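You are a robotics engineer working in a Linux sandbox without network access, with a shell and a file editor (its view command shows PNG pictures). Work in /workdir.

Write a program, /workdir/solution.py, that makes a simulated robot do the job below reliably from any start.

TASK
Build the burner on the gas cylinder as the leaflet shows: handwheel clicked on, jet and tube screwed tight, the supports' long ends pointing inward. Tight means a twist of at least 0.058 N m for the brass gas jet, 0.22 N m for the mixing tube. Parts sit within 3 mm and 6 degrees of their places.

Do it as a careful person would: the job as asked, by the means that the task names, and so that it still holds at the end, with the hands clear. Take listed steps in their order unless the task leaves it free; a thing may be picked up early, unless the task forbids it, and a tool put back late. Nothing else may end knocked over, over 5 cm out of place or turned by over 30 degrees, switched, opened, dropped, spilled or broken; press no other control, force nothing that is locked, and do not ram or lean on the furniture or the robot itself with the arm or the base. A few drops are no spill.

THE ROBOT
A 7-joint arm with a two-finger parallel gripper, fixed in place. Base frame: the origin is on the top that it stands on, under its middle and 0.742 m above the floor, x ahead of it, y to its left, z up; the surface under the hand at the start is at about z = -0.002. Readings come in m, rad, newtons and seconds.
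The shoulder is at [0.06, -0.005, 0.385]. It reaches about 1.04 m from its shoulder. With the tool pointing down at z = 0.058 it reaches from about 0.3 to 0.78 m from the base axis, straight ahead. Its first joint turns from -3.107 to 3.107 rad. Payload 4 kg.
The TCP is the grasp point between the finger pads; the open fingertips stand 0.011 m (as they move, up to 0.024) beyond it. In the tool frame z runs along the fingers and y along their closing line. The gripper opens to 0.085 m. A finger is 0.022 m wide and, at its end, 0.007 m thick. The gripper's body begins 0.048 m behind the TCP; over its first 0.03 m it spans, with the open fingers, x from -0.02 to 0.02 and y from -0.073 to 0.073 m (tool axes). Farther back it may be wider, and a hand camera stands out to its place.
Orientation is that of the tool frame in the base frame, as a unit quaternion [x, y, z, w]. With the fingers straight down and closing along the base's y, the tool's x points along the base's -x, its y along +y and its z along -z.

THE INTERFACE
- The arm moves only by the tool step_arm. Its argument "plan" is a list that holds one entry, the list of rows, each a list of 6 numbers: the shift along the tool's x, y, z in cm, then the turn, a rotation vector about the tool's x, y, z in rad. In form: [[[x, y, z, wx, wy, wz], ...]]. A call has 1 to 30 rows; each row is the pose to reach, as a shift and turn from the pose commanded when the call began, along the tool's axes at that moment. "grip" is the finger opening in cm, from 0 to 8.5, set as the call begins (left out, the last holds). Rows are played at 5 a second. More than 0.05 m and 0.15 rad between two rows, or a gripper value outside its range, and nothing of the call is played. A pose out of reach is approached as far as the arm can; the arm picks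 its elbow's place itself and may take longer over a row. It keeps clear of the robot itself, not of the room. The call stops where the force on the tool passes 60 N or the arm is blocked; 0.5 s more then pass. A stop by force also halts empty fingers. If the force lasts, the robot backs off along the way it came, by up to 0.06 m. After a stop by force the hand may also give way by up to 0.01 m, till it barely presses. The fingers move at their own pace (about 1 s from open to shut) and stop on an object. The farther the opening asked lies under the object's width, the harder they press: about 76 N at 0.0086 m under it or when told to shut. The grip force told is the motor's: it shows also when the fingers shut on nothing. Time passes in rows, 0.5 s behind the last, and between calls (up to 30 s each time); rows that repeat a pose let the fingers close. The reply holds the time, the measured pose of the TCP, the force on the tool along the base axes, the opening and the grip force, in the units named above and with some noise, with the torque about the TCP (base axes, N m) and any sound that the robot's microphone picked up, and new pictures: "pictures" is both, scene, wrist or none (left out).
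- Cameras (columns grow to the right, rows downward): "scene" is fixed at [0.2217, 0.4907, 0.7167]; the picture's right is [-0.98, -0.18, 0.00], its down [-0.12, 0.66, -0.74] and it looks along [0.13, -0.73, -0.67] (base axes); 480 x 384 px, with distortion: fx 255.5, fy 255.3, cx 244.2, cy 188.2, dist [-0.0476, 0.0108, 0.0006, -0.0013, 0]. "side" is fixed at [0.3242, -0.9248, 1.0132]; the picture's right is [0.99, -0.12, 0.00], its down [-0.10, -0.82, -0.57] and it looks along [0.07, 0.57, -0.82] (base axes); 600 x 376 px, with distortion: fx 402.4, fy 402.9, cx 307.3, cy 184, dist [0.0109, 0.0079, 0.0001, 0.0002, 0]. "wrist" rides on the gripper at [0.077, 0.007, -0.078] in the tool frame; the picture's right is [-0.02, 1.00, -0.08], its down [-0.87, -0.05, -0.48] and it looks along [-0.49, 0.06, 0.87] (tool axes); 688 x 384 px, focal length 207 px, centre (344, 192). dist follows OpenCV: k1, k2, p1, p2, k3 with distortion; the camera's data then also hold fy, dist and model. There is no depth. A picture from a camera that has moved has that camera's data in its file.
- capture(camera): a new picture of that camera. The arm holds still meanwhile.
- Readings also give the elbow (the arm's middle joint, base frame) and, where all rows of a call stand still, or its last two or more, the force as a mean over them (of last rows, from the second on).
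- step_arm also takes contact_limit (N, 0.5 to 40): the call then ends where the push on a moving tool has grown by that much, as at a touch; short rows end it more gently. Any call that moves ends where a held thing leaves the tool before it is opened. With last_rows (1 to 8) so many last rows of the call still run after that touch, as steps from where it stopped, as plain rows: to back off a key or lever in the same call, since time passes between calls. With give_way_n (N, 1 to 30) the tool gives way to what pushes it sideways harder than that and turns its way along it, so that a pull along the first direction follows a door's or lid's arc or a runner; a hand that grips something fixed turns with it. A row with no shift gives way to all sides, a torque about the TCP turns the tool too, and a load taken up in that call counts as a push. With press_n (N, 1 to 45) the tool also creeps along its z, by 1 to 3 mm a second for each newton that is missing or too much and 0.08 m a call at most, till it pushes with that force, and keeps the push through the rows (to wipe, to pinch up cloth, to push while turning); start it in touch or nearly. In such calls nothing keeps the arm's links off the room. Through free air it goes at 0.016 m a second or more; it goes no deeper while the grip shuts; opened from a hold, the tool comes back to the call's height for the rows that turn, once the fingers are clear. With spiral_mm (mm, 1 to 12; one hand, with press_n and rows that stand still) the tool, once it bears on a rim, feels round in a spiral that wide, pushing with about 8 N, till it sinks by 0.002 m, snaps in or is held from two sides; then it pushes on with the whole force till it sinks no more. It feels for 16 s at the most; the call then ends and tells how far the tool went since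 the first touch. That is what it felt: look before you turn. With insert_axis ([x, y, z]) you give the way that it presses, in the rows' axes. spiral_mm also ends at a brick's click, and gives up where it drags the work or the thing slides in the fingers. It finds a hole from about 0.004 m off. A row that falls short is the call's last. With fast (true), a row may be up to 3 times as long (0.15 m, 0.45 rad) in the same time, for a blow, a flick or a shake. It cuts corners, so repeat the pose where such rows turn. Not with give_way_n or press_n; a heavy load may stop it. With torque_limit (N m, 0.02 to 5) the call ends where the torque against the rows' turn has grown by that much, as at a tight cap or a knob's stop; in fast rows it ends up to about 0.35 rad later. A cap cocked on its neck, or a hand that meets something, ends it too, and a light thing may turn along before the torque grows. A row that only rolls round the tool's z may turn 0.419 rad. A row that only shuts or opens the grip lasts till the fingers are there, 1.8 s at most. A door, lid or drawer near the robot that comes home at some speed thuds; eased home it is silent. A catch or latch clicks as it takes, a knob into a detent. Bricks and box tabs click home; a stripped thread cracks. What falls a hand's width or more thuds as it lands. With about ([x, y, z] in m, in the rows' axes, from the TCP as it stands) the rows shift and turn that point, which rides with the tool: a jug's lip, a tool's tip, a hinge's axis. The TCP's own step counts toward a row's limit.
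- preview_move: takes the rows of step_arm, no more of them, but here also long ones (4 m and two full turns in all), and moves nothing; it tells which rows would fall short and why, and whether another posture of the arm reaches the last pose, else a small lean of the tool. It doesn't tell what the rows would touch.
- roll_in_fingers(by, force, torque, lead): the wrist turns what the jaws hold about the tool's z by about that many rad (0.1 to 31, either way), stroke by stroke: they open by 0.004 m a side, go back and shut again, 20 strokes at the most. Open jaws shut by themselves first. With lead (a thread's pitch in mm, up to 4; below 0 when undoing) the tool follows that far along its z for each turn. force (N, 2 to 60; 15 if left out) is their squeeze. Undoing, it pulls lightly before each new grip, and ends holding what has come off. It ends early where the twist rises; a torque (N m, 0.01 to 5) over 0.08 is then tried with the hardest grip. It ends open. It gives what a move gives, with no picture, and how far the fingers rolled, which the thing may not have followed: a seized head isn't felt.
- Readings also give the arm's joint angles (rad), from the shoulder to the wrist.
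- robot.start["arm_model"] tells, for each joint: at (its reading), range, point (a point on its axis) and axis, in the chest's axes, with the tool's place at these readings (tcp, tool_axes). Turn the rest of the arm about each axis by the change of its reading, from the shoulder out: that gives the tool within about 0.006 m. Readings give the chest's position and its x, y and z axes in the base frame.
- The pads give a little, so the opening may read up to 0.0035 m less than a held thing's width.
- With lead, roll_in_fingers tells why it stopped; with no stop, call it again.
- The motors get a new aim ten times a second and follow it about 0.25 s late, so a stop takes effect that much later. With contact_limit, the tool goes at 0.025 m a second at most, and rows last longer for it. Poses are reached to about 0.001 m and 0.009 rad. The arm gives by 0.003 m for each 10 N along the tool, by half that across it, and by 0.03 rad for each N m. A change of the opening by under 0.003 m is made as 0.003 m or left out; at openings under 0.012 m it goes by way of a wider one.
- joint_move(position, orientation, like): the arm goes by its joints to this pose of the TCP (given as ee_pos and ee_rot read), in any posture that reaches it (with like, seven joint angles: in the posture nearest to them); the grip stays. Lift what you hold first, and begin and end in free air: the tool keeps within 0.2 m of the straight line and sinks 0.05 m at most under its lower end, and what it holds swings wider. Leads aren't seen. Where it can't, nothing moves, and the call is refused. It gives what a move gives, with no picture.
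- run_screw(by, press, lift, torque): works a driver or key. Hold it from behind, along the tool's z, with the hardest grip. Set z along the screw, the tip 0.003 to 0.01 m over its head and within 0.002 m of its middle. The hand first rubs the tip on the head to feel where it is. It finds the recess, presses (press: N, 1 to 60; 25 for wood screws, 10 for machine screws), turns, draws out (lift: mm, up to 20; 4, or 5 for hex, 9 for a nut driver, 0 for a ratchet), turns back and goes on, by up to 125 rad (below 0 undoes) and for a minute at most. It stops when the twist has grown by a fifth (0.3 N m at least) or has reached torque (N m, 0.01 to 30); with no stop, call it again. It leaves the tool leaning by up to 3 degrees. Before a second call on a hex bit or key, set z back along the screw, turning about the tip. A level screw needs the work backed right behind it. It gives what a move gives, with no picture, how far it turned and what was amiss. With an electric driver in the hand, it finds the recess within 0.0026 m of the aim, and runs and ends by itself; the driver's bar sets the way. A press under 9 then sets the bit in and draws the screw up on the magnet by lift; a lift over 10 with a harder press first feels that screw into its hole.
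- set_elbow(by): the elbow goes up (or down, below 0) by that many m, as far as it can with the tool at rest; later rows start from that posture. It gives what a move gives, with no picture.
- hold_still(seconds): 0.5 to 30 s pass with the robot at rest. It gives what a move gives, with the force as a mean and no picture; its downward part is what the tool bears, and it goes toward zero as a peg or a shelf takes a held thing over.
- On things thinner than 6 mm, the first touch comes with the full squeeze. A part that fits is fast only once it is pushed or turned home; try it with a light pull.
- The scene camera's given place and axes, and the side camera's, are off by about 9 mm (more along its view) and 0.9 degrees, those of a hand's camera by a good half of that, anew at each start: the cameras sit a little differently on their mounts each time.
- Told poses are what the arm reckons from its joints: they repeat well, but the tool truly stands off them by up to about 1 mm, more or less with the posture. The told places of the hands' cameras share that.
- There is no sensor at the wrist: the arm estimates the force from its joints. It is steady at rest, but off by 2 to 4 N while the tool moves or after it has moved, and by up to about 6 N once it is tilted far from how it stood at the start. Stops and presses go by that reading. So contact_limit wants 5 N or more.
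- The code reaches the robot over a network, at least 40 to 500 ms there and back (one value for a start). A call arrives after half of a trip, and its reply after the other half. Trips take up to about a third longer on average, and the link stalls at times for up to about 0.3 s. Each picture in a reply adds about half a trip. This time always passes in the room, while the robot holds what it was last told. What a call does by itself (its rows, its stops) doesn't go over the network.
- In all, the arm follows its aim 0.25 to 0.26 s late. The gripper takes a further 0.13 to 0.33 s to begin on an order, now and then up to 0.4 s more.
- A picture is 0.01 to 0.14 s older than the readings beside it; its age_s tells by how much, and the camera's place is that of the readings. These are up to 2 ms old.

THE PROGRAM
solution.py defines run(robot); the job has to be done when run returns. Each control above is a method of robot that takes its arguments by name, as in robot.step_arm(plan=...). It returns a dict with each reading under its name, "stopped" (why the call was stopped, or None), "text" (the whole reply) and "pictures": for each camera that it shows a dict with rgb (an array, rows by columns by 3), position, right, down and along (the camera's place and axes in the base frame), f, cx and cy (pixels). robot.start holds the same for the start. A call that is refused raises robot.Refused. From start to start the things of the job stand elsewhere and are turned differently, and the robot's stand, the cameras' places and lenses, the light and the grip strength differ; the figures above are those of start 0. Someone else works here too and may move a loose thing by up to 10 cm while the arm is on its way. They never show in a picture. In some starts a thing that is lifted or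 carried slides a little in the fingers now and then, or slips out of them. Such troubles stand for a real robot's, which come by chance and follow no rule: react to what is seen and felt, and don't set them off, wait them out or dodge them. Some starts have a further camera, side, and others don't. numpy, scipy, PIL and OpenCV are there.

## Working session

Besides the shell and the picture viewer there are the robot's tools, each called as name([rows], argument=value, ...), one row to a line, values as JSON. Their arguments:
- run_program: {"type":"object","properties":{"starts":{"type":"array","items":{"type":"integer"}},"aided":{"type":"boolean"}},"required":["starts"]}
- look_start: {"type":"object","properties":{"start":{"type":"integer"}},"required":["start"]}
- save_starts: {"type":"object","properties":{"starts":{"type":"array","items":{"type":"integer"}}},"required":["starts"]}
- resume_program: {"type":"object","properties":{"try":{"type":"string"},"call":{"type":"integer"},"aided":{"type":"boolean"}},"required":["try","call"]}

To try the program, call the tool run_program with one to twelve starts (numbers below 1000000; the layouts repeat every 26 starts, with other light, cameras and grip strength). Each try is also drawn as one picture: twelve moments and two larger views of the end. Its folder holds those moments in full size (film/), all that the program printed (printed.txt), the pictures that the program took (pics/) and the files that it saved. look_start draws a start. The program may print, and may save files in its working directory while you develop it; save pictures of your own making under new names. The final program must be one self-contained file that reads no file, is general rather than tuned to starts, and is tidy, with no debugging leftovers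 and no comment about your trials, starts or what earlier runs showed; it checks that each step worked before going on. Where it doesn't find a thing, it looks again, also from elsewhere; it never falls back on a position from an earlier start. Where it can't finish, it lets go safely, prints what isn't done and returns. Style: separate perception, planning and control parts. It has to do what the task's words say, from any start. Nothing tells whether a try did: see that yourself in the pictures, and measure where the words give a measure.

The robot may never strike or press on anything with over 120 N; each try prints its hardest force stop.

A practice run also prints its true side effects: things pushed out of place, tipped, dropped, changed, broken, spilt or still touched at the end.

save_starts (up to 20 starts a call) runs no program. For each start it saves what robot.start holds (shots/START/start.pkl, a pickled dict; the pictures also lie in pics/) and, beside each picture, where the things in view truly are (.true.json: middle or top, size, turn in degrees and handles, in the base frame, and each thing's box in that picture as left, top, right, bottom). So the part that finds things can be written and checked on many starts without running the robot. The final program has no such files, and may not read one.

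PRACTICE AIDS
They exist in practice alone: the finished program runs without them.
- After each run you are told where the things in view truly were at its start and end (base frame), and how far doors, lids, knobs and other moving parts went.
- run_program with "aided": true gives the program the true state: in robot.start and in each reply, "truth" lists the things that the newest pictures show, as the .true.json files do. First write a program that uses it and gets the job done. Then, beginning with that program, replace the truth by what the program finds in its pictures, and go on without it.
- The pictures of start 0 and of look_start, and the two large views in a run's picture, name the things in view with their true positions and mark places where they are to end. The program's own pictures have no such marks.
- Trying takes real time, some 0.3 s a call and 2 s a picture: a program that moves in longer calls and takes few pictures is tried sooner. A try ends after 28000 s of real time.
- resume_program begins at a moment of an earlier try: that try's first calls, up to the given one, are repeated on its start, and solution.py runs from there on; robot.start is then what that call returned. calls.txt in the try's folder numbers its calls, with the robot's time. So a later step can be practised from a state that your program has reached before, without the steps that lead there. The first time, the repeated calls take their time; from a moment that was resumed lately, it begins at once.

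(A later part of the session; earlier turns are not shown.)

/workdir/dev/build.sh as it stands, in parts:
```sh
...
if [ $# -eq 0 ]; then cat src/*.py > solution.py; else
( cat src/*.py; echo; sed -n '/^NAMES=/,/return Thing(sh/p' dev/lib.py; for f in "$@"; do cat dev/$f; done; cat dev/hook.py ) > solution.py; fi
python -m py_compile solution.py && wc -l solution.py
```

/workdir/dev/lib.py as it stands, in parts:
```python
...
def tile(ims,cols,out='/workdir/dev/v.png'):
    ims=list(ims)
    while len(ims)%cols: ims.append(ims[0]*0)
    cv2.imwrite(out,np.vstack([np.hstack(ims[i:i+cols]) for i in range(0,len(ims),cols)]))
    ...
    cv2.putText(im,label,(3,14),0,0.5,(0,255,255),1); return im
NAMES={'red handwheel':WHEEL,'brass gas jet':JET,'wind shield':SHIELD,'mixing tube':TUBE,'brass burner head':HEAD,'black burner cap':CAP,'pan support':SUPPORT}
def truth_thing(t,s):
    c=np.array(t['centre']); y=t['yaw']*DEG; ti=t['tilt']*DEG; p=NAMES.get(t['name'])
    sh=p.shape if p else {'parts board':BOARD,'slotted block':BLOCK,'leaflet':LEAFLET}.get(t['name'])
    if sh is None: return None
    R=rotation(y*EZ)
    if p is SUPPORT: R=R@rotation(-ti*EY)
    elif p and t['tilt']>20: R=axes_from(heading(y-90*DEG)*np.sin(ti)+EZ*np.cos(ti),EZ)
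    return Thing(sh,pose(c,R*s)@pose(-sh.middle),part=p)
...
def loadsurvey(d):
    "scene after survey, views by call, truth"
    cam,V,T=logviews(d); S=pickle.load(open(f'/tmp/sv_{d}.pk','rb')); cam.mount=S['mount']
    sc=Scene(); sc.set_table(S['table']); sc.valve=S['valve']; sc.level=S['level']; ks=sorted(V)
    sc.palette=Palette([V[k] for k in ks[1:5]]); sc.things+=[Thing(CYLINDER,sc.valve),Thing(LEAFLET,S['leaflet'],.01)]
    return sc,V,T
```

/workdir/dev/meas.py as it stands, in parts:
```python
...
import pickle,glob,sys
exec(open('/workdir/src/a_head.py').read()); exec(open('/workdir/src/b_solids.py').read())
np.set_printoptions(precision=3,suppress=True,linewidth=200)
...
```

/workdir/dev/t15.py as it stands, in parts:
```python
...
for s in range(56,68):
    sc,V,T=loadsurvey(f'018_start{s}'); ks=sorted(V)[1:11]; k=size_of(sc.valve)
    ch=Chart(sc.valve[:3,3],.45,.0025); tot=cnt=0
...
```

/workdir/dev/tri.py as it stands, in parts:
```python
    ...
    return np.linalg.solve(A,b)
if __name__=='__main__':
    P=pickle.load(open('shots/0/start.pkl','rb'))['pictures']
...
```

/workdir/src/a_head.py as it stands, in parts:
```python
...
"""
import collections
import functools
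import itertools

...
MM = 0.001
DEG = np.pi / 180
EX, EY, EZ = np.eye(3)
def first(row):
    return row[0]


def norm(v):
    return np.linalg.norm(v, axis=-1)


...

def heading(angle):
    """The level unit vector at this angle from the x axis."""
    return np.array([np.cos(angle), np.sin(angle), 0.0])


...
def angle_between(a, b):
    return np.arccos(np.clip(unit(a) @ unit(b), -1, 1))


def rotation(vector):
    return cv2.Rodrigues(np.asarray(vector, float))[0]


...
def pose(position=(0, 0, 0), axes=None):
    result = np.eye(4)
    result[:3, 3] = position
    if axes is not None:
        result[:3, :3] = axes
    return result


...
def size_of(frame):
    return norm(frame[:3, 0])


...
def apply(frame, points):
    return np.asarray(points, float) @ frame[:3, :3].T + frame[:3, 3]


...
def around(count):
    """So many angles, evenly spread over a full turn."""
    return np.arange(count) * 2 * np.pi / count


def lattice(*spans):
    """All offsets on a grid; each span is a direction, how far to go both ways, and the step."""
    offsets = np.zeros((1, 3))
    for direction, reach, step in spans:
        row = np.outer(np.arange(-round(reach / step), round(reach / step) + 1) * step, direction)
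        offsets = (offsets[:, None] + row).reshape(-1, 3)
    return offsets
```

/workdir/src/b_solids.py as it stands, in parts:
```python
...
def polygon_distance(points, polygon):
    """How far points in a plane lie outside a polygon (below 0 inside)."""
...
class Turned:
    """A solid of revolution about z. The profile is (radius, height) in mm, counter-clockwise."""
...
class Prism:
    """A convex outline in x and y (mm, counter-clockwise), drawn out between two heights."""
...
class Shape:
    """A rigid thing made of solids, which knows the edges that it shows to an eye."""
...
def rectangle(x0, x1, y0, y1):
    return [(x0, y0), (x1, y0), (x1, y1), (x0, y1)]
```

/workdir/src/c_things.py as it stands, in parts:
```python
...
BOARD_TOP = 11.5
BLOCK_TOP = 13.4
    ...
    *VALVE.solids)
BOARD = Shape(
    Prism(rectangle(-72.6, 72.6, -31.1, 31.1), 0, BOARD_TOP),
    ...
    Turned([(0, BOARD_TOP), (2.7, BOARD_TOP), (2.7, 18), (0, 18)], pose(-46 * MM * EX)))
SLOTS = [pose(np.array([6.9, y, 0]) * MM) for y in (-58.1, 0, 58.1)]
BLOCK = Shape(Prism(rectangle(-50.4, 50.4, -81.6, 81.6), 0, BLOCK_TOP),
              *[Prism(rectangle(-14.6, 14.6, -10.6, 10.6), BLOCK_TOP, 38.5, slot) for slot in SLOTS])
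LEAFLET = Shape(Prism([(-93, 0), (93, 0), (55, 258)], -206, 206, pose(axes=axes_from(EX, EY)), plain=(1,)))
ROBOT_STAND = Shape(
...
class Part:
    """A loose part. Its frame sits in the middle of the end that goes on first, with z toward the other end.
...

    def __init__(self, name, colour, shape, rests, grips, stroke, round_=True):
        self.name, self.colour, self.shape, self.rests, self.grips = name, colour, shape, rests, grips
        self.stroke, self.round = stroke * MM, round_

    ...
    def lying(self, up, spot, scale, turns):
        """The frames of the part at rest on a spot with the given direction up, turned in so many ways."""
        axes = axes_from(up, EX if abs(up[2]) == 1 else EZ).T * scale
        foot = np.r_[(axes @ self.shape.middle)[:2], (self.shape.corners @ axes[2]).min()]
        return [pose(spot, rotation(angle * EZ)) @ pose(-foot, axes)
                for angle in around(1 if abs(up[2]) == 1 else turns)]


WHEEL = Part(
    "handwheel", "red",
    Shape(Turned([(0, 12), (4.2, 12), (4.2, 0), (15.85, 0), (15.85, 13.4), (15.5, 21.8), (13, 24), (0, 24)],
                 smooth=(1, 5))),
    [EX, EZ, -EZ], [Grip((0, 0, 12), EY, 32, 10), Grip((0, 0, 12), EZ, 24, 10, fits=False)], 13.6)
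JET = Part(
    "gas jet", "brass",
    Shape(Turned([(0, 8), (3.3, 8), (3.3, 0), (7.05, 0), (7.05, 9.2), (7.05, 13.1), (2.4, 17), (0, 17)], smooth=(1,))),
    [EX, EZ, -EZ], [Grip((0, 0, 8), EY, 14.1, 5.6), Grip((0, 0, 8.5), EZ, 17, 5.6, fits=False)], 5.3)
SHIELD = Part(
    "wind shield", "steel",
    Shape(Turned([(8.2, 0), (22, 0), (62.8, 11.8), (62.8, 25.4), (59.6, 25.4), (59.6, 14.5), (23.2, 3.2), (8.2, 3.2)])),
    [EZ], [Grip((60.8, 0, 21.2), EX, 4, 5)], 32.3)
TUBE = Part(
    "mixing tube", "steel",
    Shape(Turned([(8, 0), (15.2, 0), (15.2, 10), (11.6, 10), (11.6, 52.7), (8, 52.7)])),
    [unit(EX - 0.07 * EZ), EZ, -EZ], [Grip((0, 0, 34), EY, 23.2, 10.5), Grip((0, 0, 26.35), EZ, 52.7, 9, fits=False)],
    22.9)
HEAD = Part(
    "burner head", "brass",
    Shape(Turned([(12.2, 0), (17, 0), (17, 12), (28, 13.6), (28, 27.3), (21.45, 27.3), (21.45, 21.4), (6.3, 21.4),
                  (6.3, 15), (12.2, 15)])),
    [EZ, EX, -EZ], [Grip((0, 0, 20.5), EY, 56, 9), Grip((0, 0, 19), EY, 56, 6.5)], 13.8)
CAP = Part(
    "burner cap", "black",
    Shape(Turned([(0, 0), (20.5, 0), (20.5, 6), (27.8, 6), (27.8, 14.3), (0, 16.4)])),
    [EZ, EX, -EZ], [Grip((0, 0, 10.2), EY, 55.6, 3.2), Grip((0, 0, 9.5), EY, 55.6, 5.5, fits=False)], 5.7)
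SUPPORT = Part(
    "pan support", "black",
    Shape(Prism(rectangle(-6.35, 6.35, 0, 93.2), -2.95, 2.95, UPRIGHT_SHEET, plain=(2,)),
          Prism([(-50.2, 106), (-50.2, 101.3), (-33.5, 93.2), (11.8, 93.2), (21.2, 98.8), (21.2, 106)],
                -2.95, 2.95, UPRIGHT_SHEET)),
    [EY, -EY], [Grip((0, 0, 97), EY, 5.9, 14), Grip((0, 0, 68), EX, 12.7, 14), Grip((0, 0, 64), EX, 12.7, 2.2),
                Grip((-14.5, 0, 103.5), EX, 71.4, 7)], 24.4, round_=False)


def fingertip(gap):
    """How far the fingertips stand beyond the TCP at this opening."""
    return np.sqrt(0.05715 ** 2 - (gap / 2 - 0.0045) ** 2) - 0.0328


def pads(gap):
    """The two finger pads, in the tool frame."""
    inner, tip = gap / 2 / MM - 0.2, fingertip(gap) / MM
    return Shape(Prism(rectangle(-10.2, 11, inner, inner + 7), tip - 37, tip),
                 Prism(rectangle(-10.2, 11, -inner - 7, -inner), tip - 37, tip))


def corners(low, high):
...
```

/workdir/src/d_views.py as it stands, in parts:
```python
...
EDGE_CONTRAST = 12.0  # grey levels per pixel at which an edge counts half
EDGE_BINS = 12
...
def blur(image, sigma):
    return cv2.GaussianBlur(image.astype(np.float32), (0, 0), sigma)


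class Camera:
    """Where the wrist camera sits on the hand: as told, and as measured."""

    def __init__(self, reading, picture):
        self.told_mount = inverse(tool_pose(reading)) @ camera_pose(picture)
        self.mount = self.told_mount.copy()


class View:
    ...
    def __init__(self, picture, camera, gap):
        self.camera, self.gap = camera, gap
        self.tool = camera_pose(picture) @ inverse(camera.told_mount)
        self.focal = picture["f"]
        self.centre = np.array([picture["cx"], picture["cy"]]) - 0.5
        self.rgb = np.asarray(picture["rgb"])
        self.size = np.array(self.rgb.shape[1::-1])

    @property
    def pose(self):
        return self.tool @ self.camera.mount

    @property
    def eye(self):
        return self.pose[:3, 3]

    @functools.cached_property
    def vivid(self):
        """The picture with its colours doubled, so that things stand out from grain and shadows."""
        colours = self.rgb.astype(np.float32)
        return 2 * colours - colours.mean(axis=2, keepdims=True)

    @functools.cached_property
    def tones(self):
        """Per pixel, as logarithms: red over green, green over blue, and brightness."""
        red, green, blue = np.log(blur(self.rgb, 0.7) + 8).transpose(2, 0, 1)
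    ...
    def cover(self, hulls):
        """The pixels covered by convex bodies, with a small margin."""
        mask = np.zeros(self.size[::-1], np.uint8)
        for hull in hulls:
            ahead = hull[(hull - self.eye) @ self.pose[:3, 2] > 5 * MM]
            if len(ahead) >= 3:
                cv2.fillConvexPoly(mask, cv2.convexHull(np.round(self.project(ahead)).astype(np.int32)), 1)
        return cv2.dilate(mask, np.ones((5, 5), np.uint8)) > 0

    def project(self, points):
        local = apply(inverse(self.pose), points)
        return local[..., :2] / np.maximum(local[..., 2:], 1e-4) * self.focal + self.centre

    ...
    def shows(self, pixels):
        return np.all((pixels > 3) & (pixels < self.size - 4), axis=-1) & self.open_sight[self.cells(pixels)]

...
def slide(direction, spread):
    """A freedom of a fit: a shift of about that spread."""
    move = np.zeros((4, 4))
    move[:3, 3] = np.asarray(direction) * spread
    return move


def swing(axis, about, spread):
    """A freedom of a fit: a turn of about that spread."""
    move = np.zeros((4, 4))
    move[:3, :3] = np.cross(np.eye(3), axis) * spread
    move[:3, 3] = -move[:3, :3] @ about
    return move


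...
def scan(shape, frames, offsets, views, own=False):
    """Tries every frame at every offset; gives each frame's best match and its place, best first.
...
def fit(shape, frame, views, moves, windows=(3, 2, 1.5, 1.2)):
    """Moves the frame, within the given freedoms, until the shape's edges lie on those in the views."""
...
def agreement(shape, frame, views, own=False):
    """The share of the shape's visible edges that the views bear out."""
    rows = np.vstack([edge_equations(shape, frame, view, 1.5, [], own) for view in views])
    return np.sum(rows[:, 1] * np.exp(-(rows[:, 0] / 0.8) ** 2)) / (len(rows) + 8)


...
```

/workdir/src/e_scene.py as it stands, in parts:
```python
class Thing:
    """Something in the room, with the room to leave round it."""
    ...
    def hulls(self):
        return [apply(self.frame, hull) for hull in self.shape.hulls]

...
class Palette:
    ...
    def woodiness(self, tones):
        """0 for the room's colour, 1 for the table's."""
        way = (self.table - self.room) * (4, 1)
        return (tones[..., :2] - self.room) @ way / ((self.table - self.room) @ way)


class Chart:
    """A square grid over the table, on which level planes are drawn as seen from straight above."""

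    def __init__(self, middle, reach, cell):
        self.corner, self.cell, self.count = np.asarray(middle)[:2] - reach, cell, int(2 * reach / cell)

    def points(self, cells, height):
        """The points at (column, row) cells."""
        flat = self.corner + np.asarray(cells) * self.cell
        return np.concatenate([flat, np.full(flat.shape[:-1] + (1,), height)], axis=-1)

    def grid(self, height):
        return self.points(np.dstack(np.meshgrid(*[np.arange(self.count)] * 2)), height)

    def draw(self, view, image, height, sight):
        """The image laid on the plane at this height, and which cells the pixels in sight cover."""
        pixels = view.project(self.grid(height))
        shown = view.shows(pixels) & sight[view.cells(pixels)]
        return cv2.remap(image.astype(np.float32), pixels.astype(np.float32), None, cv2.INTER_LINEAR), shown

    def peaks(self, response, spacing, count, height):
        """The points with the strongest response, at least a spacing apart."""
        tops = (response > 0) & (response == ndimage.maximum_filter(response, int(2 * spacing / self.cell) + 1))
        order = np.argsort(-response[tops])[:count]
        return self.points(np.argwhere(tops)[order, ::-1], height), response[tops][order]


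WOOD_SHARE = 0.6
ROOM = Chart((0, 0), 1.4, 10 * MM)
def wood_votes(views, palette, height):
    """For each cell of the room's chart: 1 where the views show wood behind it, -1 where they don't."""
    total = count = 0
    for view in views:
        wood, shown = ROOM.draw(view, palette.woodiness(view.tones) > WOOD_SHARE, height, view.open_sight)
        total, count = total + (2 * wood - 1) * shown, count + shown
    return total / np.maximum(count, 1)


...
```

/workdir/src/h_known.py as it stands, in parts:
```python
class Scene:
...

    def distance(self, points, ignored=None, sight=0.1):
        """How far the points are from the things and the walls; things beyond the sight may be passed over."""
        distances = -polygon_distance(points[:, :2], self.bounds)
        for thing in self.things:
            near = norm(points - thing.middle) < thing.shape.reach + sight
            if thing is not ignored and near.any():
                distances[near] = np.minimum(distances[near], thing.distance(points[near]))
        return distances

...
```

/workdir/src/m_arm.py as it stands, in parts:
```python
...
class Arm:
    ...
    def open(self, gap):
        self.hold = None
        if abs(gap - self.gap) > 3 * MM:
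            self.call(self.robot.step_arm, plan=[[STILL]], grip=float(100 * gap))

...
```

View /workdir/dev/v.png

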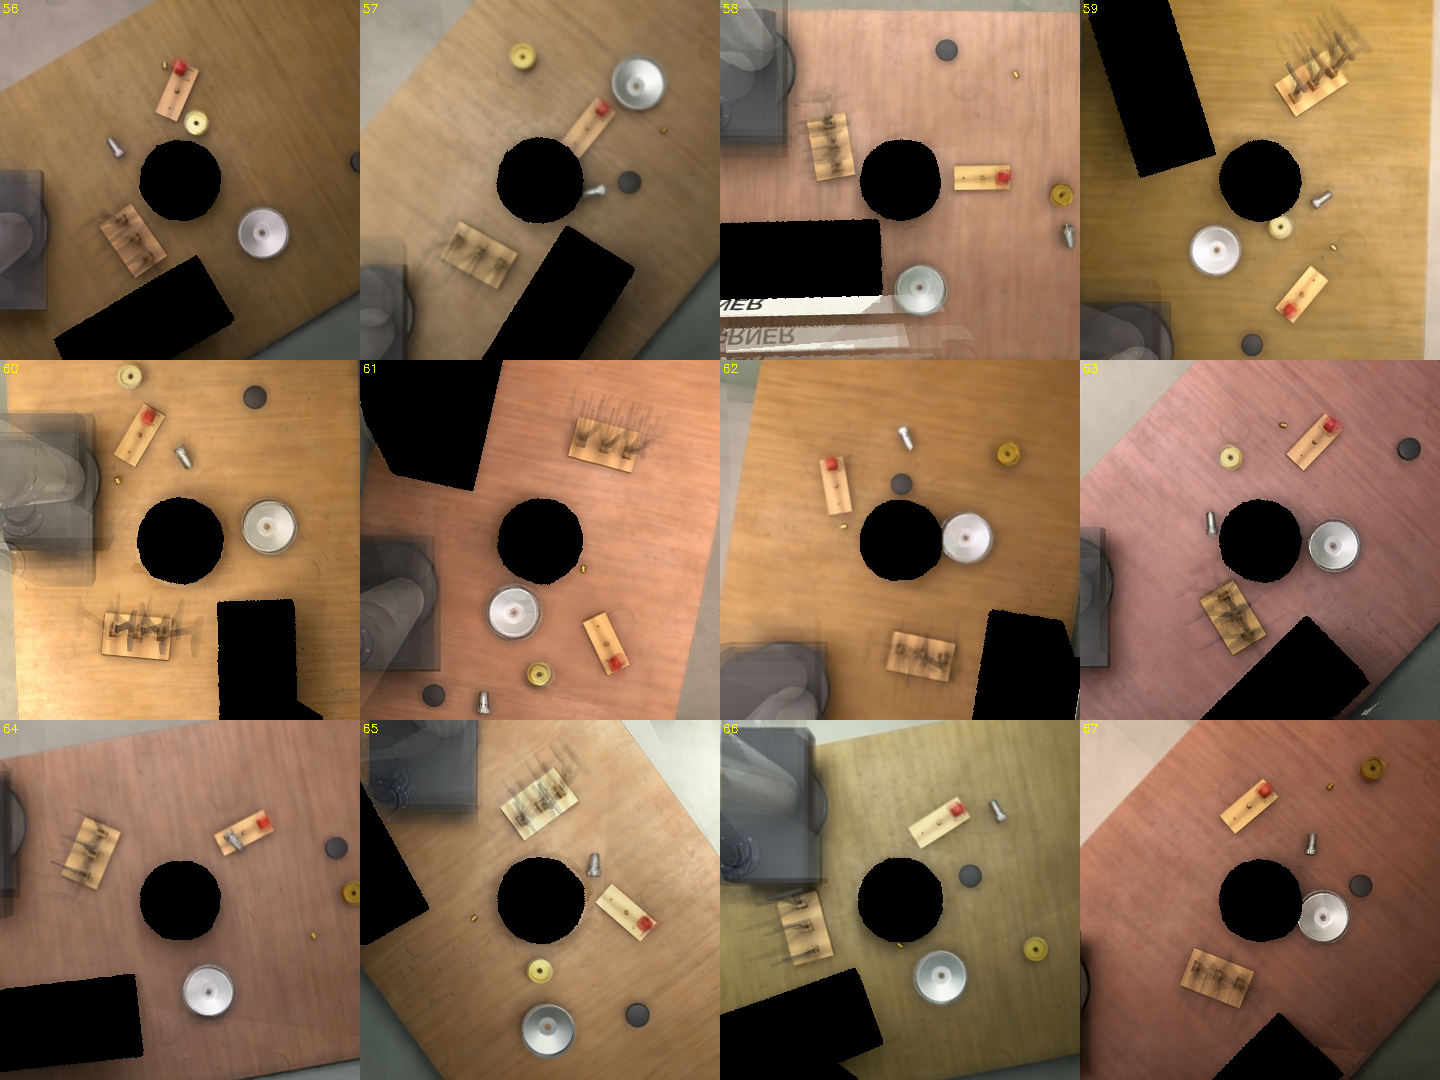

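```bash
cd /workdir && python - <<'E'
import re
def sub(f,a,b):
    s=open(f).read(); assert s.count(a)==1,(f,a,s.count(a)); open(f,'w').write(s.replace(a,b))
sub('src/a_head.py','import collections\n','import collections\nimport copy\n')
sub('src/d_views.py','''            ahead = hull[(hull - self.eye) @ self.pose[:3, 2] > 5 * MM]
            if len(ahead) >= 3:
                cv2.fillConvexPoly(mask, cv2.convexHull(np.round(self.project(ahead)).astype(np.int32)), 1)
        return cv2.dilate(mask, np.ones((5, 5), np.uint8)) > 0
''','''            depth = (hull - self.eye) @ self.pose[:3, 2:3] - 5 * MM
            ahead = depth[:, 0] > 0
            if ahead.any():
                share = depth[ahead, None] / (depth[ahead, None] - depth[~ahead])
                cut = hull[ahead, None] * (1 - share) + hull[~ahead] * share
                pixels = self.project(np.vstack([hull[ahead], *cut]))
                cv2.fillConvexPoly(mask, cv2.convexHull(np.round(pixels).astype(np.int32)), 1)
        return cv2.dilate(mask, np.ones((5, 5), np.uint8)) > 0

    def past(self, things):
        """The view with these things blanked out."""
        view = copy.copy(self)
        view.open_sight = self.open_sight & ~self.cover([hull for thing in things for hull in thing.hulls()])
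        return view
''')
s=open('src/d_views.py').read()
a=s.index('    @functools.cached_property\n    def vivid'); b=s.index('    @functools.cached_property\n    def open_sight')
s=s[:a]+s[b:]
s=s.replace('''        self.size = np.array(self.rgb.shape[1::-1])
''','''        self.size = np.array(self.rgb.shape[1::-1])
        self.vivid = vivid(self.rgb)
        self.tones = tones_of(blur(self.rgb, 0.7))
        self.edge_maps = edge_maps(self.vivid)
''')
s=s.replace('''class Camera:''','''def vivid(rgb):
    """The picture with its colours doubled, so that things stand out from grain and shadows."""
    colours = rgb.astype(np.float32)
    return 2 * colours - colours.mean(axis=2, keepdims=True)


def tones_of(rgb):
    """Per pixel, as logarithms: red over green, green over blue, and brightness."""
    red, green, blue = np.log(rgb.astype(np.float32) + 8).transpose(2, 0, 1)
    return np.dstack([red - green, green - blue, (red + green + blue) / 3])


def edge_maps(image):
    """How much of an edge each pixel shows (0 to 255), for each direction of the edge's normal."""
    smooth = blur(image, 0.6)
    gx, gy = (cv2.Sobel(smooth, cv2.CV_32F, *order) / 8 for order in ((1, 0), (0, 1)))
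    xx, xy, yy = (gx * gx).sum(axis=2), (gx * gy).sum(axis=2), (gy * gy).sum(axis=2)
    maps = []
    for angle in around(EDGE_BINS).astype(np.float32):
        across = np.maximum((xx - yy) * np.cos(angle) + 2 * xy * np.sin(angle), 0)
        maps.append(blur(255 * across ** 2 / (xx + yy + 1e-3) / (xx + yy + EDGE_CONTRAST ** 2), 0.6))
    return np.array(maps).astype(np.uint8)


class Camera:''')
open('src/d_views.py','w').write(s)
s=open('src/c_things.py').read()
a=s.index('BOARD = Shape('); b=s.index('LEAFLET = ')
s=s[:a]+'SLOTS = [pose(np.array([6.9, y, 0]) * MM) for y in (-58.1, 0, 58.1)]\n'+s[b:]
s=s.replace('''24.4, round_=False)
''','''24.4, round_=False)
BOARD = Part(
    "parts board", "wood",
    Shape(Prism(rectangle(-72.6, 72.6, -31.1, 31.1), 0, BOARD_TOP),
          Turned([(0, BOARD_TOP), (7, BOARD_TOP), (7, 25), (0, 25)]),
          Turned([(0, BOARD_TOP), (2.7, BOARD_TOP), (2.7, 18), (0, 18)], pose(-46 * MM * EX))),
    [EZ], round_=False)
BLOCK = Part(
    "slotted block", "wood",
    Shape(Prism(rectangle(-50.4, 50.4, -81.6, 81.6), 0, BLOCK_TOP),
          *[Prism(rectangle(-14.6, 14.6, -10.6, 10.6), BLOCK_TOP, 38.5, slot) for slot in SLOTS]),
    [EZ], round_=False)
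TRAY_TOPS = {BOARD: BOARD_TOP * MM, BLOCK: BLOCK_TOP * MM}
KIT = (SHIELD, BLOCK, SUPPORT, SUPPORT, SUPPORT, BOARD, WHEEL, CAP, HEAD, TUBE, JET)  # the plainest to see come first
''')
s=s.replace("rests, grips, stroke, round_=True)","rests, grips=(), stroke=0, round_=True)").replace("around(1 if abs(up[2]) == 1 else turns)","around(1 if self.round and abs(up[2]) == 1 else turns)")
open('src/c_things.py','w').write(s)
sub('dev/lib.py',"'pan support':SUPPORT}","'pan support':SUPPORT,'parts board':BOARD,'slotted block':BLOCK}")
sub('dev/lib.py',"{'parts board':BOARD,'slotted block':BLOCK,'leaflet':LEAFLET}","{'leaflet':LEAFLET}")
E
cat > dev/ed.py <<'E'
def sub(f,a,b):
    f='/workdir/'+f; s=open(f).read(); assert s.count(a)==1,(f,a,s.count(a)); open(f,'w').write(s.replace(a,b))
def between(f,a,b,new):
    f='/workdir/'+f; s=open(f).read(); assert s.count(a)==1,(f,a,s.count(a)); i=s.index(a); j=s.index(b,i+1) if b else len(s); open(f,'w').write(s[:i]+new+s[j:])
E
cat > src/i_find.py <<'E'


LIKELY = 0.22  # the agreement from which a thing counts as seen
CERTAIN = 0.4


def ramp(value, low, high):
    return np.clip((value - low) / (high - low), 0, 1)


def free_moves(frame, shape, rise=2 * MM, tilt=2 * DEG):
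    """The freedoms of a thing that lies about: it is more likely shifted and turned than raised or tilted."""
    middle = apply(frame, shape.middle)
    return [slide(EX, 5 * MM), slide(EY, 5 * MM), slide(EZ, rise),
            swing(EX, middle, tilt), swing(EY, middle, tilt), swing(EZ, middle, 10 * DEG)]


class Finder:
    """Finds loose things in a set of views, and keeps the scene up to date with them."""

    def __init__(self, scene, views):
        self.scene, self.views = scene, views
        self.chart = Chart(scene.valve[:3, 3], 0.75, 2.5 * MM)
        self.grid = self.chart.grid(scene.level + 0.01)

    def clear_views(self, ignored=None):
        """The views without the known things, save those that parts may lie on."""
        things = [thing for thing in self.scene.things if thing is not ignored and thing.part not in TRAY_TOPS]
        return [view.past(things) for view in self.views]

    def plan(self, views):
        """The table as seen from straight above, and which cells of it were seen."""
        on_table = polygon_distance(self.grid[..., :2], self.scene.table) < 0
        total = weights = 0
        for view in views:
            rgb, shown = self.chart.draw(view, view.rgb, self.grid)
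            drop, distance = view.eye[2] - self.scene.level, norm(self.grid - view.eye)
            weight = (shown & on_table & (distance < 2.2 * drop)) * (drop / distance ** 2) ** 3
            total, weights = total + rgb * weight[..., None], weights + weight
        seen = weights > 0
        rgb = (total / np.maximum(weights, 1e-9)[..., None]).astype(np.uint8)
        rgb[~seen] = np.median(rgb[seen], axis=0) if seen.any() else 0
        return rgb, seen

    def spots(self, part, views):
        """Where the table shows a patch of the part's size and colour; the plainest first."""
        rgb, seen = self.plan(views)
        radius = part.shape.reach / self.chart.cell
        tones = tones_of(rgb)
        redder, yellower, lighter = (tones - tones_of(cv2.medianBlur(rgb, 2 * int(2.2 * radius) + 1))).transpose(2, 0, 1)
        dull = ramp(self.scene.palette.woodiness(tones), 0.75, 0.4)
        cue = seen * {"red": ramp(redder, 0.15, 0.4),
                      "brass": np.maximum(ramp(yellower - 0.8 * redder, 0.03, 0.25), 0.7 * ramp(lighter, 0.1, 0.5)),
                      "steel": dull,
                      "black": dull * ramp(lighter, 0.15, -0.15),
                      "wood": ramp(norm(np.dstack([2 * redder, 2 * yellower, lighter])), 0.08, 0.25)}[part.colour]
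        inner, outer = (blur(cue, sigma) / (blur(seen, sigma) + 0.1) for sigma in (0.4 * radius, 1.1 * radius))
        spots, strengths = self.chart.peaks(inner - outer, part.shape.reach, 4, self.scene.level)
        self.dbg = strengths
        return spots[strengths > 0.08]

    def lies(self, part, spot, turns):
        """The frames in which the part may lie at a spot, on the table or on a tray."""
        scale = size_of(self.scene.valve)
        heights = [0] + [TRAY_TOPS[thing.part] * scale for thing in self.scene.things
                         if thing.part in TRAY_TOPS and part not in TRAY_TOPS and thing.distance(spot[None])[0] < 0.01]
        return [frame for height in heights for up in part.rests
                for frame in part.lying(up, spot + height * EZ, scale, turns)]

    def guesses(self, part, views):
        """Groups of frames that the part may be near, the likeliest first."""
        for block in self.scene.loose(BLOCK) if part is SUPPORT else ():
            for slot in SLOTS:
                foot = block.frame @ slot @ pose(BLOCK_TOP * MM * EZ)
                yield [foot @ pose(axes=rotation(angle * EZ) @ rotation(-3 * DEG * EY)) for angle in around(2)]
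        for spot in self.spots(part, views):
            yield self.lies(part, spot, 24 if part.round else 72)

    def match(self, part, frames, views):
        """How well the part agrees with the views near one of the frames, and the thing that it then is."""
        middle = apply(frames[0], part.shape.middle)
        views = best_views(views, apply(frames[0], part.shape.filling))
        if not views:
            return 0.0, None
        step, reach = 1.3 * norm(views[0].eye - middle) / views[0].focal, min(5 * MM + 0.4 * part.shape.reach, 0.021)
        results = []
        for _, frame in scan(part.shape, frames, lattice((EX, reach, step), (EY, reach, step)), views)[:4]:
            frame = fit(part.shape, frame, views, free_moves(frame, part.shape))
            if np.mean(self.scene.distance(apply(frame, part.shape.filling)) < 0) < 0.25:
                results.append((agreement(part.shape, frame, views), Thing(part.shape, frame, part=part)))
        return max(results, key=first, default=(0.0, None))

    def find(self, part):
        """A part of this kind that the scene doesn't hold yet, or None."""
        views, best = self.clear_views(), (LIKELY, None)
        self.log = []
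        for frames in self.guesses(part, views):
            found = self.match(part, frames, views)
            self.log.append(round(float(found[0]), 2))
            best = max(best, found, key=first)
            if best[0] > CERTAIN:
                break
        return best[1]


def best_views(views, points):
    """The three nearest views that show most of the points."""
    showing = [view for view in views if view.shows(view.project(points)).mean() > 0.5]
    return sorted(showing, key=lambda view: norm(view.eye - points[0]))[:3]
E
python - <<'E'
import sys; sys.path.insert(0,'/workdir/dev')
from ed import *
between('src/e_scene.py','    def draw(self, view, image, height, sight):','    def peaks','''    @staticmethod
    def draw(view, image, grid):
        """The image laid on a grid of points, and which of them the view shows."""
        pixels = view.project(grid)
        return cv2.remap(image.astype(np.float32), pixels.astype(np.float32), None, cv2.INTER_LINEAR), view.shows(pixels)

''')
sub('src/e_scene.py',"> WOOD_SHARE, height, view.open_sight)","> WOOD_SHARE, ROOM.grid(height))")
sub('src/h_known.py',"    def distance(self, points, ignored","""    def loose(self, part):
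        return [thing for thing in self.things if thing.part is part]

    def distance(self, points, ignored""")
E
cat > dev/t16.py <<'E'
from lib import *
def err(th,trs):
    tr=min(trs,key=lambda t:norm(t.middle-th.middle)); ax=2 if th.part.round else 0
    return np.round((th.middle-tr.middle)/MM,1),round(angle_between(th.frame[:3,ax],tr.frame[:3,ax])/DEG)
if __name__=='__main__':
  for s in sys.argv[1:]:
    sc,V,T=loadsurvey(f'018_start{s}'); ks=sorted(V)[1:11]; k=size_of(sc.valve)
    trs=[x for x in (truth_thing(t,k) for i in ks for t in V[i].truth) if x]
    f=Finder(sc,[V[i] for i in ks]); out=[]; t0=time.time()
    for part in KIT:
        t=time.time(); th=f.find(part)
        if th: sc.things.append(th); e=err(th,[x for x in trs if x.part is part])
        bad=not th or norm(e[0])>4 or e[1]>15
        out.append('%s%s'%(part.name.split()[-1][:4],f.log)+(' !!%s%s'%(th and e,f.dbg) if bad else ''))
    print(s,round(time.time()-t0),' '.join(out))
    pickle.dump([(t.part.name,t.frame) for t in sc.things if t.part],open(f'/tmp/inv{s}.pk','wb'))
E
cd dev; (python t16.py 56 57 58 59 60 61 & python t16.py 62 63 64 65 66 67; wait) 2>&1 | sort
```

```text
56 9 shie[0.8] bloc[0.72] supp[0.64] supp[0.0, 0.7] supp[0.0, 0.0, 0.65] boar[0.72] hand[0.7] cap[0.79] head[0.69] tube[0.65] jet[0.62] !!(array([ 0.4, -1.5, -0.1]), 73)[0.327 0.304 0.266 0.241]
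57 20 shie[0.59] bloc[0.12, 0.0, 0.24, 0.08] !!(array([ 242.2, -310.9,   -0.4]), 100)[0.308 0.295 0.287 0.274] supp[0.25, 0.21, 0.0, 0.17, 0.0, 0.17, 0.0] !!(array([ 224.1, -403.9,   -1.3]), 98)[0.312 0.22  0.22  0.218] supp[0.0, 0.21, 0.0, 0.17, 0.0, 0.17, 0.0] !!None[0.312 0.22  0.22  0.218] supp[0.0, 0.21, 0.0, 0.17, 0.0, 0.17, 0.0] !!None[0.312 0.22  0.22  0.218] boar[0.19, 0.0, 0.0, 0.0] !!None[0.379 0.329 0.318 0.314] hand[0.44] !!(array([ 0.2, -3.2, -1.8]), 89)[0.533 0.005] cap[0.72] head[0.55] tube[0.38, 0.0, 0.0, 0.0] !!(array([1.7, 5.1, 0.8]), 5)[0.434 0.378 0.374 0.335] jet[0.45] !!(array([-4.3,  2.5,  2.1]), 90)[0.548 0.224 0.169 0.144]
58 23 shie[0.76] bloc[0.17, 0.19, 0.34, 0.16] !!(array([388.8,  96.1,   1.1]), 81)[0.399 0.38  0.369 0.332] supp[0.28, 0.25, 0.27, 0.24, 0.0, 0.51] !!(array([-352.2,  298. ,  -60.3]), 17)[0.32  0.199 0.115 0.109] supp[0.28, 0.25, 0.27, 0.24, 0.0, 0.0, 0.0] !!(array([310.6,  58. ,   2.2]), 84)[0.32  0.199 0.109 0.107] supp[0.2, 0.25, 0.27, 0.24, 0.0, 0.0, 0.0] !!(array([455. ,  -7.8,  -0.7]), 102)[0.32  0.199 0.109 0.107] boar[0.0, 0.16, 0.19, 0.19] !!None[0.44  0.412 0.41  0.397] hand[0.69] cap[0.86] head[0.72] tube[0.52] !!(array([-981.6,  312.5,    1.2]), 47)[0.468 0.432 0.401 0.377] jet[0.57] !!(array([-2.1, -3.3,  0.8]), 106)[0.556 0.447 0.408 0.391]
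59 8 shie[0.73] bloc[0.76] supp[0.72] supp[0.0, 0.71] supp[0.0, 0.0, 0.73] boar[0.79] hand[0.72] cap[0.84] head[0.69] tube[0.73] jet[0.63] !!(array([-1. , -1.5,  0.9]), 102)[0.333 0.333 0.324 0.32 ]
60 20 shie[0.87] bloc[0.17, 0.28, 0.26, 0.17] !!(array([ -79.2, -459.2,   -0.3]), 155)[0.418 0.305 0.296 0.29 ] supp[0.36, 0.0, 0.0, 0.24, 0.0, 0.0, 0.0] !!(array([  38.8, -416. ,    0.6]), 25)[0.309 0.182 0.177 0.173] supp[0.26, 0.0, 0.0, 0.24, 0.0, 0.0, 0.0] !!(array([  27. , -462.7,    0.4]), 155)[0.309 0.182 0.177 0.173] supp[0.27, 0.0, 0.0, 0.24, 0.0, 0.0, 0.0] !!(array([  22.2, -423.7,    0.7]), 25)[0.309 0.182 0.177 0.173] boar[0.0, 0.0, 0.0, 0.28] !!(array([-160.7,  272.7,   -0.6]), 54)[0.445 0.351 0.338 0.335] hand[0.56] !!(array([  1.8,  -3.4, -10.8]), 178)[0.55  0.033 0.014 0.007] cap[0.82] head[0.22, 0.73] tube[0.7] jet[0.55] !!(array([ 7.9,  3.4, 13.5]), 1)[0.542 0.224 0.221 0.219]
61 6 shie[0.82] bloc[0.79] supp[0.7] supp[0.0, 0.74] supp[0.0, 0.0, 0.73] boar[0.76] hand[0.71] cap[0.84] head[0.74] tube[0.65] jet[0.62] !!(array([-2.1,  0.6,  0.4]), 84)[0.553 0.415 0.402 0.389]
62 8 shie[0.63] bloc[0.61] supp[0.66] supp[0.0, 0.66] supp[0.0, 0.0, 0.52] boar[0.68] hand[0.54] !!(array([-1.8,  1.4, -3.9]), 89)[0.55 0.  ] cap[0.78] head[0.66] tube[0.48] !!(array([-2.8,  2.8,  1.4]), 9)[0.429 0.368 0.349 0.349] jet[0.64] !!(array([-3.1,  1.6,  0.6]), 102)[0.428 0.402 0.305 0.281]
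63 8 shie[0.86] bloc[0.1, 0.74] supp[0.7] supp[0.0, 0.74] supp[0.0, 0.0, 0.77] boar[0.77] !!(array([ 0.7, -0.5, -2.2]), 179)[0.442 0.433 0.411 0.407] hand[0.71] cap[0.85] head[0.75] tube[0.75] jet[0.66] !!(array([-2.7, -1.1,  0.8]), 90)[0.559 0.453 0.439 0.434]
64 10 shie[0.72] bloc[0.06, 0.71] supp[0.69] supp[0.0, 0.65] supp[0.0, 0.0, 0.75] boar[0.0, 0.75] hand[0.68] cap[0.81] head[0.63] tube[0.39, 0.19, 0.0, 0.0] !!(array([ 18.1, -12.3,  -1.2]), 87)[0.415 0.293 0.247 0.235] jet[0.57] !!(array([-3.4, -3.1,  0.3]), 90)[0.561 0.334 0.317 0.3  ]
65 11 shie[0.84] bloc[0.19, 0.0, 0.75] supp[0.73] supp[0.0, 0.72] supp[0.0, 0.0, 0.76] boar[0.73] hand[0.72] cap[0.86] head[0.77] tube[0.67] jet[0.59] !!(array([ 0.9, -3.1,  0.1]), 89)[0.554 0.415 0.347 0.261]
66 22 shie[0.8] bloc[0.16, 0.0, 0.0, 0.1] !!None[0.306 0.3   0.291 0.283] supp[0.25, 0.0, 0.4, 0.0] !!(array([  1.3, -21. , -64.2]), 88)[0.35  0.227 0.143 0.134] supp[0.25, 0.0, 0.0, 0.0] !!(array([ 428.1, -120.3,  -64.8]), 17)[0.35  0.227 0.134 0.13 ] supp[0.25, 0.0, 0.0, 0.0] !!(array([ 418.3, -104. ,  -64.3]), 161)[0.356 0.227 0.134 0.13 ] boar[0.73] hand[0.72] cap[0.0, 0.0, 0.0, 0.0] !!None[0.598 0.322 0.274 0.273] head[0.64] tube[0.25, 0.67] jet[0.56] !!(array([0.9, 1. , 0.7]), 90)[0.493 0.39  0.379 0.329]
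67 9 shie[0.85] bloc[0.75] supp[0.76] supp[0.0, 0.69] supp[0.0, 0.0, 0.76] boar[0.0, 0.76] hand[0.75] cap[0.83] head[0.67] tube[0.0, 0.69] jet[0.62] !!(array([-1.1,  0.9,  0.6]), 82)[0.543 0.469 0.449 0.442]
```

```bash
cd /workdir/dev && python - <<'E'
from ed import *
sub('src/i_find.py','LIKELY = 0.22','LIKELY = 0.4'); sub('src/i_find.py','CERTAIN = 0.4','CERTAIN = 0.56')
between('src/i_find.py','    def plan(self, views):','    def guesses','''    def plan(self, views):
        """The table as seen from straight above; what isn't seen gets the table's colour."""
        total = weights = 0
        for view in views:
            rgb, shown = self.chart.draw(view, view.rgb, self.grid)
            drop, distance = view.eye[2] - self.scene.level, norm(self.grid - view.eye)
            weight = (shown & (distance < 2.2 * drop)) * (drop / distance ** 2) ** 3
            total, weights = total + rgb * weight[..., None], weights + weight
        rgb, seen = (total / np.maximum(weights, 1e-9)[..., None]).astype(np.uint8), weights > 0
        wooden = seen & (self.scene.palette.woodiness(tones_of(rgb)) > WOOD_SHARE)
        rgb[~seen] = (blur(rgb * wooden[..., None], 25) / (blur(wooden, 25)[..., None] + 1e-6))[~seen]
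        return rgb, seen

    def spots(self, part, views):
        """Where the table shows a patch of the part's size and colour; the plainest first."""
        rgb, seen = self.plan(views)
        radius = part.shape.reach / self.chart.cell
        tones, ground = tones_of(rgb), tones_of(cv2.medianBlur(rgb, 2 * int(1.2 * radius + 8) + 1))
        cue = seen * self.scene.palette.likeness(part.colour, tones, ground)
        inner, outer = (blur(cue, sigma) / (blur(seen, sigma) + 0.1) for sigma in (0.4 * radius, 1.1 * radius))
        on_table = polygon_distance(self.grid[..., :2], self.scene.table) < 0
        spots, strengths = self.chart.peaks((inner - outer) * on_table, part.shape.reach, 5, self.scene.level)
        self.dbg = strengths; self.dbg2 = (rgb, cue, inner - outer)
        return spots[strengths > 0.1]

    def lies(self, part, spot):
        """The frames in which the part may lie at a spot: a list for each of its faces and for each surface."""
        scale = size_of(self.scene.valve)
        heights = [0] + [TRAY_TOPS[thing.part] * scale for thing in self.scene.things
                         if thing.part in TRAY_TOPS and part not in TRAY_TOPS and thing.distance(spot[None])[0] < 0.01]
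        return [part.lying(up, spot + height * EZ, scale, 24 if part.round else 72)
                for up in part.rests for height in heights]

''')
sub('src/i_find.py',"yield [foot @ pose(axes=rotation(angle * EZ) @ rotation(-3 * DEG * EY)) for angle in around(2)]","yield [[foot @ pose(axes=rotation(angle * EZ) @ rotation(-3 * DEG * EY)) for angle in around(2)]]")
sub('src/i_find.py',"self.lies(part, spot, 24 if part.round else 72)\n","self.lies(part, spot)\n")
between('src/i_find.py','    def match(self','    def find(','''    def match(self, part, lies, views):
        """How well the part agrees with the views near one of these lies, and the thing that it then is."""
        points = apply(lies[0][0], part.shape.filling)
        views = best_views(views, points)
        results = []
        for frames in lies if views else ():
            step = 1.3 * norm(views[0].eye - points[0]) / views[0].focal
            reach = min(5 * MM + 0.4 * part.shape.reach, 0.021)
            for _, frame in scan(part.shape, frames, lattice((EX, reach, step), (EY, reach, step)), views)[:3]:
                frame = fit(part.shape, frame, views, free_moves(frame, part.shape))
                if np.mean(self.scene.distance(apply(frame, part.shape.filling)) < 0) < 0.25:
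                    results.append((agreement(part.shape, frame, views), Thing(part.shape, frame, part=part)))
        return max(results, key=first, default=(0.0, None))

''')
sub('src/i_find.py','''def ramp(value, low, high):
    return np.clip((value - low) / (high - low), 0, 1)


''','')
sub('src/a_head.py','''def heading(angle):''','''def ramp(value, zero, one):
    return np.clip((value - zero) / (one - zero), 0, 1)


def heading(angle):''')
sub('src/e_scene.py','''

class Chart:''','''
    def likeness(self, colour, tones, ground):
        """How much the tones look like this colour against a wooden ground, from 0 to 1."""
        redder, yellower, lighter = (tones - ground).transpose(2, 0, 1)
        dull = ramp(self.woodiness(tones), 0.75, 0.4)
        cues = {"red": ramp(redder, 0.15, 0.4),
                "brass": np.maximum(ramp(yellower - 0.8 * redder, 0.03, 0.25), 0.7 * ramp(lighter, 0.1, 0.5)),
                "steel": dull,
                "black": dull * ramp(lighter, 0.15, -0.15),
                "wood": (1 - dull) * ramp(norm(np.dstack([2 * redder, 2 * yellower, lighter])), 0.06, 0.2)}
        return cues[colour] * ramp(self.woodiness(ground), 0.5, 0.75)


class Chart:''')
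E
(python t16.py 56 57 58 59 60 61 & python t16.py 62 63 64 65 66 67; wait) 2>&1 | sort | sed 's/array//g; s/  */ /g'
```

```text
56 23 shie[0.8] bloc[0.14, 0.0, 0.35, 0.16, 0.11] !!None[0.411 0.367 0.359 0.357 0.324] supp[0.19, 0.0, 0.0] !!None[0.296 0.17 0.113 0.076 0.071] supp[0.19, 0.0, 0.0] !!None[0.296 0.17 0.113 0.076 0.071] supp[0.19, 0.0, 0.0] !!None[0.296 0.17 0.113 0.076 0.071] boar[0.72] hand[0.7] cap[0.79] head[0.69] tube[0.0, 0.66] jet[0.2, 0.61] !!(([ 0.2, -0.2, 0.2]), 96)[0.335 0.33 0.3 0.279 0.241]
57 25 shie[0.59] bloc[0.0, 0.0, 0.14, 0.09, 0.0] !!None[0.408 0.377 0.336 0.322 0.318] supp[0.17, 0.0, 0.0, 0.0, 0.0] !!None[0.313 0.185 0.142 0.125 0.101] supp[0.17, 0.0, 0.0, 0.0, 0.0] !!None[0.313 0.185 0.142 0.125 0.101] supp[0.17, 0.0, 0.0, 0.0, 0.0] !!None[0.313 0.185 0.142 0.125 0.101] boar[0.19, 0.0, 0.04, 0.0, 0.0] !!None[0.403 0.398 0.392 0.365 0.362] hand[0.47] !!(([ 2.8, -3.2, -11.3]), 0)[0.539] cap[0.72] head[0.55, 0.14, 0.3, 0.09, 0.0] tube[0.0, 0.38, 0.0, 0.1, 0.15] !!None[0.453 0.434 0.418 0.224 0.16 ] jet[0.45, 0.44, 0.34, 0.27, 0.19] !!(([-4.3, 2.5, 2.1]), 90)[0.548 0.349 0.282 0.15 0.124]
58 10 shie[0.76] bloc[0.34, 0.0, 0.75] supp[0.73] supp[0.0, 0.76] supp[0.0, 0.0, 0.75] boar[0.63] hand[0.7] cap[0.86] head[0.72] tube[0.21, 0.41, 0.64] jet[0.57] !!(([-2.1, -3.4, 0.7]), 106)[0.556 0.42 0.418 0.386 0.337]
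59 9 shie[0.73] bloc[0.76] supp[0.72] supp[0.0, 0.71] supp[0.0, 0.0, 0.73] boar[0.79] hand[0.72] cap[0.84] head[0.69] tube[0.73] jet[0.0, 0.63] !!(([-0.4, -1.1, 0.7]), 93)[0.338 0.327 0.308 0.305 0.297]
60 25 shie[0.87] bloc[0.33, 0.2, 0.28, 0.2, 0.21] !!None[0.404 0.394 0.342 0.309 0.308] supp[0.24, 0.0, 0.0, 0.34] !!None[0.309 0.25 0.208 0.155 0.078] supp[0.24, 0.0, 0.0, 0.34] !!None[0.309 0.25 0.208 0.155 0.078] supp[0.24, 0.0, 0.0, 0.34] !!None[0.309 0.25 0.208 0.155 0.078] boar[0.31, 0.22, 0.27, 0.24, 0.31] !!None[0.409 0.401 0.352 0.334 0.324] hand[0.56] !!(([ 1.8, -3.4, -10.8]), 178)[0.55 0.014 0.008 0.007 0.004] cap[0.82] head[0.27, 0.73] tube[0.7] jet[0.7]
61 9 shie[0.82] bloc[0.79] supp[0.7] supp[0.0, 0.74] supp[0.0, 0.0, 0.73] boar[0.76] hand[0.71] cap[0.84] head[0.74] tube[0.66] jet[0.62] !!(([-2.1, 0.6, 0.4]), 84)[0.552 0.431 0.399 0.283 0.273]
62 17 shie[0.63] bloc[0.04, 0.61] supp[0.66] supp[0.0, 0.66] supp[0.0, 0.0, 0.54, 0.0, 0.25, 0.0, 0.0, 0.0] boar[0.04, 0.19, 0.0, 0.0, 0.48] !!(([ -3.4, -10.1, 0.5]), 180)[0.458 0.385 0.377 0.371 0.364] hand[0.64] cap[0.78] head[0.66] tube[0.39, 0.0, 0.0, 0.0, 0.48] !!(([-187.1, 163.8, 1.3]), 168)[0.429 0.361 0.209 0.192 0.19 ] jet[0.64] !!(([-3.1, 1.6, 0.6]), 102)[0.419 0.35 0.323 0.27 0.229]
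63 12 shie[0.86] bloc[0.1, 0.4, 0.0, 0.74] supp[0.7] supp[0.0, 0.74] supp[0.0, 0.0, 0.77] boar[0.77] !!(([ 0.7, -0.5, -2.3]), 180)[0.449 0.441 0.434 0.367 0.347] hand[0.71] cap[0.85] head[0.75] tube[0.51, 0.25, 0.32, 0.19, 0.0] !!(([21.3, -2. , -0.3]), 88)[0.452 0.347 0.254 0.221 0.194] jet[0.66] !!(([-2.7, -1.1, 0.8]), 90)[0.557 0.454 0.443 0.405 0.399]
64 11 shie[0.72] bloc[0.06, 0.71] supp[0.69] supp[0.0, 0.65] supp[0.0, 0.0, 0.75] boar[0.0, 0.75] hand[0.67] cap[0.81] head[0.63] tube[0.43, 0.0, 0.0, 0.0, 0.13] !!(([-10.4, -12.2, 11.3]), 94)[0.415 0.254 0.105 0.104 0.101] jet[0.57] !!(([-3.4, -3.1, 0.3]), 90)[0.559 0.318 0.308 0.287 0.285]
65 28 shie[0.84] bloc[0.17, 0.17, 0.11, 0.0, 0.09] !!None[0.387 0.379 0.36 0.345 0.338] supp[0.0, 0.23, 0.49, 0.0, 0.29] !!(([ 9.8, -31.6, -65.3]), 177)[0.355 0.342 0.192 0.179 0.165] supp[0.0, 0.23, 0.37, 0.0, 0.29] !!None[0.355 0.342 0.209 0.179 0.165] supp[0.0, 0.23, 0.37, 0.0, 0.29] !!None[0.355 0.342 0.209 0.179 0.165] boar[0.17, 0.15, 0.0, 0.11, 0.2] !!None[0.409 0.384 0.355 0.354 0.353] hand[0.58] !!(([ -2.7, 1.8, -10.5]), 2)[0.569 0.022 0. ] cap[0.86] head[0.77] tube[0.33, 0.67] jet[0.57] !!(([ 1.9, -2.9, -0.2]), 102)[0.555 0.315 0.301 0.286 0.284]
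66 25 shie[0.8] bloc[0.0, 0.14, 0.15, 0.09, 0.13] !!None[0.463 0.398 0.383 0.359 0.349] supp[0.25, 0.0, 0.4] !!None[0.35 0.152 0.142 0.057 0.053] supp[0.25, 0.0, 0.4] !!None[0.35 0.152 0.142 0.057 0.053] supp[0.25, 0.0, 0.4] !!None[0.35 0.152 0.142 0.057 0.053] boar[0.02, 0.16, 0.17, 0.1, 0.0] !!None[0.438 0.407 0.399 0.388 0.373] hand[0.51] !!(([ -0. , 0.2, -11.9]), 179)[0.556 0. 0. 0. ] cap[0.81] head[0.64] tube[0.67] jet[0.56] !!(([0.8, 1. , 0.8]), 90)[0.499 0.384 0.342 0.33 0.309]
67 11 shie[0.85] bloc[0.75] supp[0.76] supp[0.0, 0.69] supp[0.0, 0.0, 0.76] boar[0.16, 0.0, 0.26, 0.0, 0.59] !!(([ 4.1, -5.6, -1.3]), 0)[0.437 0.432 0.382 0.368 0.298] hand[0.75] cap[0.83] head[0.67] tube[0.17, 0.69] jet[0.64] !!(([-0.2, -1.6, 2.5]), 90)[0.541 0.472 0.46 0.447 0.425]
```

```bash
cd /workdir/dev && cat > t17.py <<'E'
from lib import *
ims=[]
for a in sys.argv[1:]:
    s,p=a.split(':'); part=globals()[p]
    sc,V,T=loadsurvey(f'018_start{s}'); ks=sorted(V)[1:11]; k=size_of(sc.valve)
    for n,ts in T.items():
        if n in NAMES and KIT.index(NAMES[n])<KIT.index(part): sc.things+=[truth_thing(t,k) for t in ts]
    f=Finder(sc,[V[i] for i in ks]); sp=f.spots(part,f.clear_views()); rgb,cue,r=f.dbg2
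    a=rgb[:,:,::-1].copy(); b=cv2.cvtColor((cue*255).astype(np.uint8),cv2.COLOR_GRAY2BGR)
    cv2.polylines(a,[((sc.table-f.chart.corner)/f.chart.cell).astype(np.int32)],True,(0,255,0))
    for i,x in enumerate(sp): cv2.putText(b,str(i),tuple(((x[:2]-f.chart.corner)/f.chart.cell).astype(int)),0,.7,(0,0,255),2)
    ims+=[cv2.resize(x,(380,380),interpolation=cv2.INTER_AREA) for x in (a,b)]
tile(ims,4)
E
python t17.py 56:BLOCK 60:BLOCK 62:TUBE 59:JET
```

```text
(no output)
```

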